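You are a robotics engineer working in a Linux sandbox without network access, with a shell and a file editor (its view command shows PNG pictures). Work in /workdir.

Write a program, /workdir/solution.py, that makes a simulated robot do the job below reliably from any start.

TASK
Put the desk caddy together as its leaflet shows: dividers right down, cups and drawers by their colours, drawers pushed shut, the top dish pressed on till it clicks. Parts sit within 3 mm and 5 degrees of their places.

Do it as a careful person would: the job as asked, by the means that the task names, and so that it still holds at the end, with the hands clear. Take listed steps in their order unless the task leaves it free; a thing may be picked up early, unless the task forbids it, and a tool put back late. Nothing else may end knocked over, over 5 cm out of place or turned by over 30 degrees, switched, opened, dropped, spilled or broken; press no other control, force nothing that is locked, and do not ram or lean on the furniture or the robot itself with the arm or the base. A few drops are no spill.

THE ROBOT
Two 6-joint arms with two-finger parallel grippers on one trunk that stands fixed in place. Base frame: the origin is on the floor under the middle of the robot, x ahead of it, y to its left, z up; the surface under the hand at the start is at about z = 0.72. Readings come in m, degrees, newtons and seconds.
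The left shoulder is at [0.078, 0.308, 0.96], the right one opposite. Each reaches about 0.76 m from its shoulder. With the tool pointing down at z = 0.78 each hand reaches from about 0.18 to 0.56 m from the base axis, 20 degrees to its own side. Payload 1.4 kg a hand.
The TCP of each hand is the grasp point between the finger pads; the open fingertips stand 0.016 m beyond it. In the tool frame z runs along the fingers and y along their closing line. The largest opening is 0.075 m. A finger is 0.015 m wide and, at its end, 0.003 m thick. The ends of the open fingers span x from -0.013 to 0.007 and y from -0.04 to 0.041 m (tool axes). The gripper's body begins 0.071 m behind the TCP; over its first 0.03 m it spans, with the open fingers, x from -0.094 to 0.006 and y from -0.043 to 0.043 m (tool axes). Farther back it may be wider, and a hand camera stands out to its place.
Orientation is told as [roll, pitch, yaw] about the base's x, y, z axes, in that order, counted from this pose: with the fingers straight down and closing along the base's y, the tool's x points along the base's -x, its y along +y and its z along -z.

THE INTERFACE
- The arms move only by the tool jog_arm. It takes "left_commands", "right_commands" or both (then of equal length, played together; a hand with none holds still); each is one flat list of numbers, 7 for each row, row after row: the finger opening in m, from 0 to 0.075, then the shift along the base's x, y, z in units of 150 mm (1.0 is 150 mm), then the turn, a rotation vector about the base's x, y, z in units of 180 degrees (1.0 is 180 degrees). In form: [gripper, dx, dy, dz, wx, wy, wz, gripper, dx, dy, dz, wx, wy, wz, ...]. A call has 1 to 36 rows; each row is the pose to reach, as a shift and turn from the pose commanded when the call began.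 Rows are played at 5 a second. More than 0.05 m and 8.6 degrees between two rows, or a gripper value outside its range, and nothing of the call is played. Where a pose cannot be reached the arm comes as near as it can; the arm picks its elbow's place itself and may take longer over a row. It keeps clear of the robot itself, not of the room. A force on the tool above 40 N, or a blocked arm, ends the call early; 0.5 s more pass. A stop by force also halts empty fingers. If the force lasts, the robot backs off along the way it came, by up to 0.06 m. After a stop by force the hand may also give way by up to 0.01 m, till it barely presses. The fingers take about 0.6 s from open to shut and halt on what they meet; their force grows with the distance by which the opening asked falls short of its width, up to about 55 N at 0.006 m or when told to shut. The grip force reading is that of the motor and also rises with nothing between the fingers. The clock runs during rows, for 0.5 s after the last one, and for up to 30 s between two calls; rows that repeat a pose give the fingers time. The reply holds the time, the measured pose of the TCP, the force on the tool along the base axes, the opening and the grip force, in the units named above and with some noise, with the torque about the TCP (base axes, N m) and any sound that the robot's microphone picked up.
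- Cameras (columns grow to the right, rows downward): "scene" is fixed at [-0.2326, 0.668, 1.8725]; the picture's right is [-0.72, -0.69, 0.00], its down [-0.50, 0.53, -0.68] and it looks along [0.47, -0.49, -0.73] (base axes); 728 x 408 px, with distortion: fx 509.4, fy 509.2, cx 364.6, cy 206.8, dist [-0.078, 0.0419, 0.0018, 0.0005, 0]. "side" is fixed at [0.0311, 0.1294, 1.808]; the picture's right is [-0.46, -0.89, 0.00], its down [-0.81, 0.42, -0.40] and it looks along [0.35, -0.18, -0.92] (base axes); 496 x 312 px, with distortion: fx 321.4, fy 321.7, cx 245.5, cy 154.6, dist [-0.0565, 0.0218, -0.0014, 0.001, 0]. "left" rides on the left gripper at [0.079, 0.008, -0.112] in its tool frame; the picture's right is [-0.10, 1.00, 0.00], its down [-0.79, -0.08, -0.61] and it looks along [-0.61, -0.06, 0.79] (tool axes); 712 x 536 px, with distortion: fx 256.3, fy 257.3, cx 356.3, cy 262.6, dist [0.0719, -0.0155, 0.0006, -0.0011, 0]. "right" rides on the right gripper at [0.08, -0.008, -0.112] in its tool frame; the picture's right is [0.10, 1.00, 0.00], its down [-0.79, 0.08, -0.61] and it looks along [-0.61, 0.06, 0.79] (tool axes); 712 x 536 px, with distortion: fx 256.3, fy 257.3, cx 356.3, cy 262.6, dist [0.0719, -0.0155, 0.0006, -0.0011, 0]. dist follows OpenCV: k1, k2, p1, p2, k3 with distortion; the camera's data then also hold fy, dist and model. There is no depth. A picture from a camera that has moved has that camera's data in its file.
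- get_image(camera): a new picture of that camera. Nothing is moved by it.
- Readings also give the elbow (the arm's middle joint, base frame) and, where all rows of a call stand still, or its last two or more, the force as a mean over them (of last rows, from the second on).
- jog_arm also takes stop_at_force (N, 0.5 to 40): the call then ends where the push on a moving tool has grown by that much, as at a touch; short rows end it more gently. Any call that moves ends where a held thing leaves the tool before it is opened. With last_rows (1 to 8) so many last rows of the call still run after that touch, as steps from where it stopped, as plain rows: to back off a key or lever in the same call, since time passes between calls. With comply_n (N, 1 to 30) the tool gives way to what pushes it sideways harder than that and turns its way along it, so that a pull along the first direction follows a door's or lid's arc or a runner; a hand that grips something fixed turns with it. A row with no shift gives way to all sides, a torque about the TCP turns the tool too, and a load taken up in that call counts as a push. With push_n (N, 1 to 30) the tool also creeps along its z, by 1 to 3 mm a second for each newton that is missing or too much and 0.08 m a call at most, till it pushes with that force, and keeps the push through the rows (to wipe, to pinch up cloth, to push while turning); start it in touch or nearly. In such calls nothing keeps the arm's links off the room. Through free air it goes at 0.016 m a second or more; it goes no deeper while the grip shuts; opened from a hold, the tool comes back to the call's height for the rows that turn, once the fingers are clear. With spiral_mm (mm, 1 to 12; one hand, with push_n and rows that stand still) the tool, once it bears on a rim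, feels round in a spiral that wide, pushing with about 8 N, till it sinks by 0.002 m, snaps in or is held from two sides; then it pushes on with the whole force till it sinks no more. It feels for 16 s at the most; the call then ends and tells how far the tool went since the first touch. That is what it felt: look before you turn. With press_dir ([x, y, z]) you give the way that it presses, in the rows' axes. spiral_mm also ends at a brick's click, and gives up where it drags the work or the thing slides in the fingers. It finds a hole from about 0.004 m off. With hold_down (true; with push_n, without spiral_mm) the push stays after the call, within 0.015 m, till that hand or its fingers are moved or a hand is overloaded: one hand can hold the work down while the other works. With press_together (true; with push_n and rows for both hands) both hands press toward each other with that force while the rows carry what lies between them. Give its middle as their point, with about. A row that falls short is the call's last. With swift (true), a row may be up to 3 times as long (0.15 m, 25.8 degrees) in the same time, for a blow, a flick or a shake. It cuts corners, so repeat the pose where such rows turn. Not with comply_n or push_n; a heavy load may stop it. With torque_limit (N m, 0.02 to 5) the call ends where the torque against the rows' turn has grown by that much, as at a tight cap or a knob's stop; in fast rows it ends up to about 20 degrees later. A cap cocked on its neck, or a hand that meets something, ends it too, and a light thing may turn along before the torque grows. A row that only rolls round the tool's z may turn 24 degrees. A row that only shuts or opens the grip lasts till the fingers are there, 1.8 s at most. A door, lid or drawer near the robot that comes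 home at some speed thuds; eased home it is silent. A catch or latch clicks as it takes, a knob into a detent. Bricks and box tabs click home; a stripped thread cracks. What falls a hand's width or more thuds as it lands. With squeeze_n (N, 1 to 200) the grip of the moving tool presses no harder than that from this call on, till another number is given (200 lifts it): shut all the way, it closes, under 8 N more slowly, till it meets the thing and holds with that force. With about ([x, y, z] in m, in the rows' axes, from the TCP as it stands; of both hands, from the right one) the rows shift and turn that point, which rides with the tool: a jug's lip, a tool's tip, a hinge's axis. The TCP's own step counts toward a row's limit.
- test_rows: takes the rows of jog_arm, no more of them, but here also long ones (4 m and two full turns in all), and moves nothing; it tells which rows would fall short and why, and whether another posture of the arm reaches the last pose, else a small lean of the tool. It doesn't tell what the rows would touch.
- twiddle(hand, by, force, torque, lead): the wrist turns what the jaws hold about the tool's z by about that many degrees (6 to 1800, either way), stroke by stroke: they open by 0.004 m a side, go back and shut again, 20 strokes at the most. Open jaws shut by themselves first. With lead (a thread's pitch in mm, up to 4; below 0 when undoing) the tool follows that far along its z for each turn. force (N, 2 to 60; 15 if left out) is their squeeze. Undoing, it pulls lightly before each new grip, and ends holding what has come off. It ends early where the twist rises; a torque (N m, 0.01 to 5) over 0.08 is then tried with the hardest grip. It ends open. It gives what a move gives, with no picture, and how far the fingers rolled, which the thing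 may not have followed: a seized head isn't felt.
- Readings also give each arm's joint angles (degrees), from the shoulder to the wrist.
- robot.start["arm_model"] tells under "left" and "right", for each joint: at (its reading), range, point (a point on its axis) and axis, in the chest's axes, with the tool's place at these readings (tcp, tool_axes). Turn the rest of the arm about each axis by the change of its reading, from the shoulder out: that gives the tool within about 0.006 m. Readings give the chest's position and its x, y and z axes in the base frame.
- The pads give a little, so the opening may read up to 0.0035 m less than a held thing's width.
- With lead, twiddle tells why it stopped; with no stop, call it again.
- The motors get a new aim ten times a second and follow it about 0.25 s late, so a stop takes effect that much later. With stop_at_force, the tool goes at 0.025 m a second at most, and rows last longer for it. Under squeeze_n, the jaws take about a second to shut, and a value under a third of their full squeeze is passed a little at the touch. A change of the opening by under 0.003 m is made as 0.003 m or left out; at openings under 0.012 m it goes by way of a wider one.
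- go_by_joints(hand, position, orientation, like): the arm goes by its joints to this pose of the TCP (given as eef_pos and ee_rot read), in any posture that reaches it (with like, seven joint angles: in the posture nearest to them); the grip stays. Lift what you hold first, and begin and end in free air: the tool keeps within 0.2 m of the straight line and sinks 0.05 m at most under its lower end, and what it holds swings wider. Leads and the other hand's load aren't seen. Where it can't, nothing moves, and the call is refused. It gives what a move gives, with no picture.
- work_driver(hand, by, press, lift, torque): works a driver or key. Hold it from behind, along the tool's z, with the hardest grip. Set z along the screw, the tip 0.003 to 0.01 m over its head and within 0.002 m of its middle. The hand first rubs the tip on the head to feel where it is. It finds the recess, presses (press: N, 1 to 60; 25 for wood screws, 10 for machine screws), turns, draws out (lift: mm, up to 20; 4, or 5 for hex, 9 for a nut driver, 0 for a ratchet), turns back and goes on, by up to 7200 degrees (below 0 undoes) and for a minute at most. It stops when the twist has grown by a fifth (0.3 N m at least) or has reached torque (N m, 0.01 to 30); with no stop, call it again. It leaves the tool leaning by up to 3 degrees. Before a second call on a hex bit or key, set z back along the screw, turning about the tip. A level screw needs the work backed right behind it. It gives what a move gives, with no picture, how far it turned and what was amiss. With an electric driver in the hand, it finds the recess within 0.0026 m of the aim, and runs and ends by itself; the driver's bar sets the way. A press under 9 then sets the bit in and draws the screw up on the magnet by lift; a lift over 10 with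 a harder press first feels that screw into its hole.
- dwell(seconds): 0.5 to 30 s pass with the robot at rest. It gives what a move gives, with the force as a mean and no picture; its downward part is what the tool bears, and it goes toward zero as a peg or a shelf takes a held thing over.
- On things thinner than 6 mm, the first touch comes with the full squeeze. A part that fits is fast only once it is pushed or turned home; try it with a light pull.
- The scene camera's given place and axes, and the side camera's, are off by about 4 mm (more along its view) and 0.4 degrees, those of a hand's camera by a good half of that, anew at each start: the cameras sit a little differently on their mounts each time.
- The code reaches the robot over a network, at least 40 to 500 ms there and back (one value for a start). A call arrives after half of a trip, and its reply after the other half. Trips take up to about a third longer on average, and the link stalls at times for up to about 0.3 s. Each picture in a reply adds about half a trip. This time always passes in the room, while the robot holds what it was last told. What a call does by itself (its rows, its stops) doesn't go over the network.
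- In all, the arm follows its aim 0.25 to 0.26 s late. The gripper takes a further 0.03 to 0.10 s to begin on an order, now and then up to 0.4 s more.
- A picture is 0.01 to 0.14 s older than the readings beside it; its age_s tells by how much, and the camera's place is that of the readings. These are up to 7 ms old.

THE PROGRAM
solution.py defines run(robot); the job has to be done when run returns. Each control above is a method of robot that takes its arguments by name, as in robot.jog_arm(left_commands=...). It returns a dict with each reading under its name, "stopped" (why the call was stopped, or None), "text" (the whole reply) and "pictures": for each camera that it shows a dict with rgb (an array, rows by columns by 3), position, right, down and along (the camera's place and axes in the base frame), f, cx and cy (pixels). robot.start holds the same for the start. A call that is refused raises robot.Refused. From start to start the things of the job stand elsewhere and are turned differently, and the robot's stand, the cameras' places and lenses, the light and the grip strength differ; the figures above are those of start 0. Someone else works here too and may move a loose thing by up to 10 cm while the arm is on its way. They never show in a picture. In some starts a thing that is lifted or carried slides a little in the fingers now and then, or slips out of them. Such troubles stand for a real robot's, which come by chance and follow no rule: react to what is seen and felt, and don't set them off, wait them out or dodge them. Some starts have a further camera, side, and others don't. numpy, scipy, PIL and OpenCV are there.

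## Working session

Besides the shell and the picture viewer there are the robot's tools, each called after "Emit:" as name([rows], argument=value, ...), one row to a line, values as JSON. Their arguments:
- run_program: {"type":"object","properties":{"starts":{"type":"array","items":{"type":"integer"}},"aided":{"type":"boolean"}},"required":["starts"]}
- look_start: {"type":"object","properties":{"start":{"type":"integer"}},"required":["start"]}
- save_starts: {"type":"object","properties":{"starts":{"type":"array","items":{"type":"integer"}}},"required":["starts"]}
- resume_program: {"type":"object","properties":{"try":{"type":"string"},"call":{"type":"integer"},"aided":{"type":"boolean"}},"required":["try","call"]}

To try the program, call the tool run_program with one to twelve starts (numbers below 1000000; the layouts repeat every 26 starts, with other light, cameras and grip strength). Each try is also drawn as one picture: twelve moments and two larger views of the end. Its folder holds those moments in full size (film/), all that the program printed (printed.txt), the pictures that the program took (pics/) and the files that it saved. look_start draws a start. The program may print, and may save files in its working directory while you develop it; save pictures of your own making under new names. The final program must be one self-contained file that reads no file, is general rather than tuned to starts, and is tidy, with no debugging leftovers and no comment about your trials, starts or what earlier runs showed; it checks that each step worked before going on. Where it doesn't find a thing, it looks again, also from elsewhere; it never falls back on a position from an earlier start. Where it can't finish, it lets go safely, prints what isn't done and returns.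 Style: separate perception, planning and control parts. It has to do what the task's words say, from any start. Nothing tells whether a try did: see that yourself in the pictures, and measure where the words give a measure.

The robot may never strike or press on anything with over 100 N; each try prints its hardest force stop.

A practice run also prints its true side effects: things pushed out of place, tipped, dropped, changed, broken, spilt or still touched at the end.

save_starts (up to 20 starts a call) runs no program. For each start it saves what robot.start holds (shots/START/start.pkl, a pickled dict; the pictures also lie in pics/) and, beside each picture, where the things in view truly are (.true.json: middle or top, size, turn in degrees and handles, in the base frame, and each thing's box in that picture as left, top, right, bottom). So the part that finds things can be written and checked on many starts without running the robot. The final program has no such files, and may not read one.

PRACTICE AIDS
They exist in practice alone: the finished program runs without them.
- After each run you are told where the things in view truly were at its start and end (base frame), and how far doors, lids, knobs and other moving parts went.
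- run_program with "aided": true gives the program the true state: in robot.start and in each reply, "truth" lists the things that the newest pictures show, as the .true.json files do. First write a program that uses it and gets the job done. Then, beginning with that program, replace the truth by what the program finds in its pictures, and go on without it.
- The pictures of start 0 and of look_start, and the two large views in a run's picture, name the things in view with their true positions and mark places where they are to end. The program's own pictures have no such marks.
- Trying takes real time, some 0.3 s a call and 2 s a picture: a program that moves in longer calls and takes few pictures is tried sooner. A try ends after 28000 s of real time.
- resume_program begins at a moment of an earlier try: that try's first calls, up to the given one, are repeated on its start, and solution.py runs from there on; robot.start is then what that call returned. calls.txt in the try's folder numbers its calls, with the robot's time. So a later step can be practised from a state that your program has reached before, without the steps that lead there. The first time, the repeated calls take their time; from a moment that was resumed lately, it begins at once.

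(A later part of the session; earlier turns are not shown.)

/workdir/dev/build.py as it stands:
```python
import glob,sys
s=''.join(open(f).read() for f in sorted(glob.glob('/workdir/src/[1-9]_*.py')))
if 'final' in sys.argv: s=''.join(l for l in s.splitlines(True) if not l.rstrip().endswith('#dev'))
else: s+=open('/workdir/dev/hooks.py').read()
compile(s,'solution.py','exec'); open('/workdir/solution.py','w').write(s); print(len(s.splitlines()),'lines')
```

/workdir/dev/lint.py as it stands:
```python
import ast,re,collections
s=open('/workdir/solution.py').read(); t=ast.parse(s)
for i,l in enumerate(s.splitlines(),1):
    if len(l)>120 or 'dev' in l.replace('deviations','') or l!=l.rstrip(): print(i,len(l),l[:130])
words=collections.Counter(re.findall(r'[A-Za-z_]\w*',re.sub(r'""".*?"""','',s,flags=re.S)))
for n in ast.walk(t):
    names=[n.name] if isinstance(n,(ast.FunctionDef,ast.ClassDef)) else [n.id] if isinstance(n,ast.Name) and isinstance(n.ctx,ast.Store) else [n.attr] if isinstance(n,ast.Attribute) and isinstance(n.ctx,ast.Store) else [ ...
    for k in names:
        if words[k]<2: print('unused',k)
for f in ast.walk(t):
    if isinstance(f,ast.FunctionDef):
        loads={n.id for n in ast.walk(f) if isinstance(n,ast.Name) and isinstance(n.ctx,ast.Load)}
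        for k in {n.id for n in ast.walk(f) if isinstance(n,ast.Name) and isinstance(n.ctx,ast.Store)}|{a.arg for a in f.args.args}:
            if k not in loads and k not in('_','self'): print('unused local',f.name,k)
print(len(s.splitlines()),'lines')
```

```bash
cd /workdir/dev; python3 build.py final; python3 lint.py; wc -l ../solution.py; sed -n 1,330p ../solution.py
```

```text
1752 lines
unused run
unused __len__
1752 lines
1752 ../solution.py
"""Assembles the desk caddy: dividers, cups, drawers and top dish, in the leaflet's order.

Lengths are millimetres. A pose is a 4 x 4 matrix. The file has five parts:
geometry, the product, perception, arm control, and the planning of the job.
"""
import copy
import itertools
from collections import Counter
from contextlib import suppress
from dataclasses import dataclass
from functools import cache

import cv2
import numpy as np
from numpy.linalg import inv, norm
from scipy.linalg import block_diag
from scipy.optimize import least_squares, minimize
from scipy.spatial import ConvexHull
from scipy.spatial.transform import Rotation

# ======================================================================== geometry

DESK = 720.0
FINGERS_DOWN = np.diag([-1.0, 1.0, -1.0, 1.0])
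RANDOM = np.random.default_rng(0)


def frame(rotation, position):
    pose = np.eye(4)
    pose[:3, :3], pose[:3, 3] = rotation, position
    return pose


def at(x=0.0, y=0.0, z=0.0, roll=0.0, pitch=0.0, yaw=0.0):
    """A pose from a shift and turns (degrees) about x, then y, then z."""
    return frame(Rotation.from_euler('xyz', [roll, pitch, yaw], degrees=True).as_matrix(), [x, y, z])


def twist(vector):
    return frame(Rotation.from_rotvec(vector[3:]).as_matrix(), vector[:3])


def untwist(pose):
    return np.r_[pose[:3, 3], Rotation.from_matrix(pose[:3, :3]).as_rotvec()]


def apply(pose, points):
    return np.asarray(points, float) @ pose[:3, :3].T + pose[:3, 3]


def unit(vectors):
    return vectors / (norm(vectors, axis=-1, keepdims=True) + 1e-12)


def yaw_of(pose):
    return np.degrees(np.arctan2(pose[1, 0], pose[0, 0]))


def apart(a, b):
    """The distance and the angle (degrees) between two poses."""
    step = untwist(inv(a) @ b)
    return norm(step[:3]), np.degrees(norm(step[3:]))


def line(a, b, step=5.0, turn=2.0):
    """Poses along the straight way from a to b, without a."""
    distance, angle = apart(a, b)
    count = int(max(1, np.ceil(distance / step), np.ceil(angle / turn)))
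    whole = untwist(inv(a) @ b)
    return [a @ twist(whole * (i + 1) / count) for i in range(count)]


def tool_pose(x, y, z, heading=0.0, tilt=0.0):
    """Fingers down at a point, tilted toward a heading."""
    return at(x, y, z, pitch=-tilt, yaw=heading) @ FINGERS_DOWN


def prism(outline, axis, low, high):
    """The corners of a convex outline drawn out along an axis."""
    flat = np.array(outline, float)
    return np.vstack([np.insert(flat, axis, low, axis=1), np.insert(flat, axis, high, axis=1)])


def box(x0, x1, y0, y1, z0, z1):
    return prism([(x0, y0), (x1, y0), (x1, y1), (x0, y1)], 2, z0, z1)


class Shape:
    """A union of convex solids, with points sampled along its creases."""
    SPACING = 1.5

    def __init__(self, solids, creases=True):
        planes = [np.unique(ConvexHull(s).equations.round(6), axis=0) for s in solids]
        most = max(map(len, planes))
        self.planes = np.array([np.vstack([p] + [p[:1]] * (most - len(p))) for p in planes], np.float32)
        self.corners = np.vstack(solids)
        self.low, self.high = self.corners.min(0), self.corners.max(0)
        self.middle, self.size = (self.low + self.high) / 2, self.high - self.low
        if creases:
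            self._sample_creases(solids)

    def _sample_creases(self, prisms):
        points, ways, ranks = [], [], []
        for corners in prisms:
            n = len(corners) // 2
            for i in range(n):
                j = (i + 1) % n
                for a, b in (corners[[i, j]], corners[[i + n, j + n]], corners[[i, i + n]]):
                    count = int(norm(b - a) / self.SPACING)
                    points += [a + (b - a) * (k + 0.5) / count for k in range(count)]
                    ways += [unit(b - a)] * count
                    ranks += [k - count // 2 for k in range(count)]
        points, ways = np.array(points), np.array(ways)
        u = unit(np.cross(ways, [0.31, 0.52, 0.79]))
        v = np.cross(ways, u)
        filled = np.mean([self.distance(points + 0.1 * (np.cos(a) * u + np.sin(a) * v)) <= 0
                          for a in np.linspace(0.05, 0.05 + 2 * np.pi, 24, endpoint=False)], axis=0)
        keep = np.zeros(len(points), bool)
        keep[np.unique(np.c_[points, ways ** 2].round(1), axis=0, return_index=True)[1]] = True
        keep &= filled < 0.43
        self.points, self.ways, self.ranks = points[keep], ways[keep], np.array(ranks)[keep]

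    def probes(self, count):
        """Random points that should show the thing's colour, and as many that should not."""
        points = self.points[RANDOM.integers(len(self.points), size=count)] - self.middle
        half = self.size / 2
        inner = points * RANDOM.uniform(0.2, 0.8, (count, 1)) ** 0.33
        return self.middle + np.array([inner, points * (1 + (5 + 0.06 * half.max()) / half)])

    def distance(self, points):
        """How far at the least each point is outside the shape."""
        return (np.tensordot(points, self.planes[..., :3], (1, 2)) + self.planes[..., 3]).max(2).min(1)

    @property
    def symmetric(self):
        return self.distance(self.corners * [-1, -1, 1]).max() < 0.1

    def lowest(self, pose):
        return apply(pose, self.corners)[:, 2].min()

    def resting(self, turn, x, y, floor):
        """The pose in which the shape, turned so, rests on a floor with its middle over a point."""
        return at(*(x, y) - apply(turn, self.middle)[:2], floor - self.lowest(turn)) @ turn

    def swivelled(self, pose, yaw):
        """A pose, turned about the upright through the shape's middle."""
        middle = apply(pose, self.middle)
        return at(*middle, yaw=yaw) @ at(*-middle) @ pose

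    def cast(self, origin, rays):
        """How far each ray goes before it meets the shape, and the normal there."""
        depth, normal = np.full(len(rays), np.inf), np.zeros((len(rays), 3))
        a, b = (self.low - origin) / (rays + 1e-12), (self.high - origin) / (rays + 1e-12)
        near = np.flatnonzero(np.minimum(a, b).max(1) <= np.maximum(a, b).min(1))
        if len(near):
            slope = np.tensordot(rays[near].astype(np.float32), self.planes[..., :3], (1, 2)) + np.float32(1e-9)
            reach = -(self.planes[..., :3] @ origin + self.planes[..., 3]).astype(np.float32) / slope
            entries = np.where(slope < 0, reach, -np.inf)
            entry, leave = entries.max(2), np.where(slope > 0, reach, np.inf).min(2)
            entry[(entry > leave) | (entry < 0)] = np.inf
            rows, solid = np.arange(len(near)), entry.argmin(1)
            depth[near] = entry[rows, solid]
            normal[near] = self.planes[solid, entries[rows, solid].argmax(1), :3]
        return depth, normal


class Thing:
    """A rigid thing. Its pose is kept relative to what carries it: a tray, the body or a hand."""

    def __init__(self, name, shape, colour, parent=None, local=None):
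        self.name, self.shape, self.colour = name, shape, np.array(colour, float)
        self.parent, self.local = parent, np.eye(4) if local is None else local

    @property
    def pose(self):
        return self.local if self.parent is None else self.parent.pose @ self.local

    def put(self, pose, parent):
        self.parent, self.local = parent, pose if parent is None else inv(parent.pose) @ pose

    @property
    def points(self):
        return apply(self.pose, self.shape.points)

    def clearance(self, points):
        """The least distance, seen from above, from some points to this upright thing."""
        return (np.abs(apply(inv(self.pose), points)[:, :2]) - self.shape.high[:2]).max(1).min()

    def moves_with(self, other):
        return other is self or other is self.parent or (
            isinstance(self.parent, Thing) and self.parent.moves_with(other))


# ======================================================================== the product
# Each thing has its origin in the middle of its underside, x to the right and y to the rear.

DESK_COLOUR = (1.0, 1.0, 1.0)
COLOURS = {'cream': (2.8, 2.7, 2.36), 'teal': (0.65, 1.0, 1.0), 'steel': (1.45, 1.6, 1.68),
           'grey': (1.68, 1.82, 1.88), 'blue': (0.6, 1.0, 1.6), 'pink': (1.55, 0.98, 1.08),
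           'red': (1.55, 0.57, 0.51), 'yellow': (2.3, 1.8, 0.6), 'green': (0.81, 1.52, 0.96),
           'black': (0.92, 0.92, 0.9)}
FLOOR = 4.0
TOWER_X, BAY_X = -90.0, 28.5
SQUARE_ON = -90.0
UPRIGHT, ON_ITS_REAR, ON_ITS_SIDE = at(), at(roll=-90), at(pitch=90)
RESTS = (UPRIGHT, ON_ITS_REAR, ON_ITS_SIDE, at(pitch=-90), at(roll=180))
PALM = box(-97, 12, -66, 66, -170, -58)


def body_solids():
    solids = [box(-120, 120, -60, 60, 0, 4), box(-120, -117, -60, 60, 4, 100), box(-63, -60, -60, 60, 4, 100),
              box(-117, -63, 57, 60, 4, 100), box(-117, -63, -60, -57, 94, 100),
              box(-60, 117, -60, -57, 4, 42), box(-60, 117, 57, 60, 4, 78),
              prism([(-60, 4), (60, 4), (60, 78), (-60, 42)], 0, 117, 120)]
    solids += [box(-117, -63, -60, 57, z, z + 3) for z in (31, 61, 91)]
    for (y, height), x, side in itertools.product(((-19, 44), (19, 60)), (-60, 113), (-1, 1)):
        solids.append(box(x, x + 4, y + 1.9 * side, y + 5 * side, 4, height))
    return solids


class BodyShape(Shape):
    """The body is known by its tower and walls against the desk, whatever stands in its bay."""
    BRIGHT = [(-115, -65, -50, 55, 80, 98)] * 2 + [(-58, 115, -60, -57, 5, 38)] * 2 + [
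        (-58, 115, 57, 60, 68, 76), (117, 120, -55, 40, 30, 42)]
    DARK = [(-120, 120, -76, -67, 0, 0)] * 2 + [(-140, -128, -60, 0, 0, 0), (128, 140, -60, 0, 0, 0),
                                                (-145, -130, -40, 60, 95, 100), (130, 145, -40, 30, 45, 60)]

    def probes(self, count):
        limits = np.array([self.BRIGHT, self.DARK])[:, np.arange(count) % 6]
        return RANDOM.uniform(limits[..., ::2], limits[..., 1::2])


def long_divider_solids(height, slot_floor):
    solids = [box(-88, 88, -1.5, 1.5, 0, slot_floor),
              prism([(-27.5, slot_floor), (27.5, slot_floor), (27.5, height - 2), (25.5, height),
                     (-25.5, height), (-27.5, height - 2)], 1, -1.5, 1.5)]
    for s in (-1, 1):
        solids.append(prism([(88 * s, slot_floor), (31.5 * s, slot_floor), (31.5 * s, height - 2),
                             (33.5 * s, height), (88 * s, height)], 1, -1.5, 1.5))
    return solids


def cross_divider_solids():
    ys, feet = (-56.5, -21, -17, 17, 21, 56.5), (0, 27, 0, 36, 0)
    tops = [59 + y * 34 / 113 for y in ys]
    return [prism([(ys[i], z), (ys[i + 1], z), (ys[i + 1], tops[i + 1]), (ys[i], tops[i])], 0, -1.5, 1.5)
            for i, z in enumerate(feet)]


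def ring(width, depth, inset, corner):
    """The outline of a rectangle whose corners are cut off."""
    a, b, c = width / 2 - inset, depth / 2 - inset, max(corner - 0.6 * inset, 0.3)
    return [(c - a, -b), (a - c, -b), (a, c - b), (a, b - c), (a - c, b), (c - a, b), (-a, b - c), (-a, c - b)]


def tub_solids(width, depth, height, wall, corner, floor, draft):
    """An open box with rounded corners, whose sides draw in by a draft toward the bottom."""
    def level(z, inset):
        return np.insert(ring(width, depth, inset + draft * (1 - z / height), corner + 0.6 * draft * (1 - z / height)),
                         2, z, axis=1)
    walls = [np.vstack([np.vstack([level(z, 0)[[i - 1, i]], level(z, wall)[[i, i - 1]]]) for z in (floor, height)])
             for i in range(8)]
    return [np.vstack([level(0, 0), level(floor, 0)])] + walls


def drawer_solids():
    face = [0, 1, 5, 4]
    nose = np.vstack([box(-26.5, 26.5, 51, 51, 0, 25.7)[face], box(-25.2, 25.2, 57, 57, 1.3, 24.4)[face]])
    return [box(-26.5, 26.5, -59, 51, 0, 3), box(-26.5, -23.5, -59, 51, 3, 25.7), box(23.5, 26.5, -59, 51, 3, 25.7),
            box(-23.5, 23.5, -59, -56, 3, 25.7), box(-9, 9, -71, -59, 8, 18), nose]


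def holder_solids():
    solids = []
    for side in (-1, 1):
        solids += [box(-15, 15, y + 2 * side, y + 6.7 * side, 4, 18) for y in (80, 130)]
        solids += [box(x + 2 * side, x + 6.7 * side, -27, 3, 4, 18) for x in (-35, 35)]
    return solids


def finger_corners(side):
    """A finger and a small margin, in tool axes, with its pad at y = 0."""
    sections = ((17.5, -5, 5), (0, -20, 9), (-20, -40, 16), (-40, -63, 25), (-62, -88, 30))
    return np.array([(x, y * side, z) for z, far, thick in sections for x in (far, 9) for y in (-1, thick)], float)


@cache
def hand_shape(opening):
    """The fingers, the palm, the camera and the wrist, in tool axes."""
    fingers = [finger_corners(side) + [0, side * opening / 2, 0] for side in (-1, 1)]
    camera = prism([(9, -95), (100, -95), (115, -120), (9, -170)], 1, -30, 30)
    return Shape([*fingers, PALM, camera, box(-85, 0, -45, 45, -260, -170)], False)


class Kit:
    """The caddy's parts, where they are packed, and where the leaflet puts them."""

    def __init__(self):
        tray = tub_solids(200, 330, 10.7, 2.5, 7, FLOOR, 0)
        self.body = Thing('body', BodyShape(body_solids()), COLOURS['cream'])
        self.dividers_tray = Thing('dividers tray', Shape(tray + holder_solids()), COLOURS['teal'])
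        self.drawers_tray = Thing('drawers tray', Shape(tray), COLOURS['teal'])
        self.trays = {'right': self.dividers_tray, 'left': self.drawers_tray}
        cross = Shape(cross_divider_solids())
        drawer = Shape(drawer_solids())
        tall_cup, low_cup = (Shape(tub_solids(54, 34, height, 2, 2.6, 2, 1.7)) for height in (98, 74))
        right, left = self.trays['right'], self.trays['left']
        leaflet = (
            ('low long divider', Shape(long_divider_solids(54, 26)), 'steel', right, (0, 80), (BAY_X, -19, FLOOR)),
            ('tall long divider', Shape(long_divider_solids(70, 34)), 'steel', right, (0, 130), (BAY_X, 19, FLOOR)),
            ('left cross divider', cross, 'steel', right, (-35, -12), (BAY_X - 29.5, 0, FLOOR)),
            ('right cross divider', cross, 'steel', right, (35, -12), (BAY_X + 29.5, 0, FLOOR)),
            ('blue cup', tall_cup, 'blue', right, (-45, -122), (BAY_X, 38.7, FLOOR)),
            ('pink cup', low_cup, 'pink', right, (45, -122), (BAY_X, -38.7, FLOOR)),
            ('red drawer', drawer, 'red', left, (-43, -69.5), (TOWER_X, 0, 4)),
            ('yellow drawer', drawer, 'yellow', left, (43, -69.5), (TOWER_X, 0, 34)),
            ('green drawer', drawer, 'green', left, (-43, 85.5), (TOWER_X, 0, 64)),
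            ('top dish', Shape(tub_solids(53, 113, 22, 2, 2.3, 2, 2)), 'grey', left, (43, 82), (TOWER_X, 0, 94)))
        self.parts = [Thing(name, shape, COLOURS[colour], tray, at(*packed, FLOOR))
                      for name, shape, colour, tray, packed, _ in leaflet]
        self.seats = {row[0]: at(*row[-1]) for row in leaflet}

    def off_trays(self, points):
        return min(tray.clearance(points) for tray in self.trays.values())


# ======================================================================== perception
# Things are found by their colour and then measured by fitting their model's edges to the pictures.

FOUND = 0.45
```

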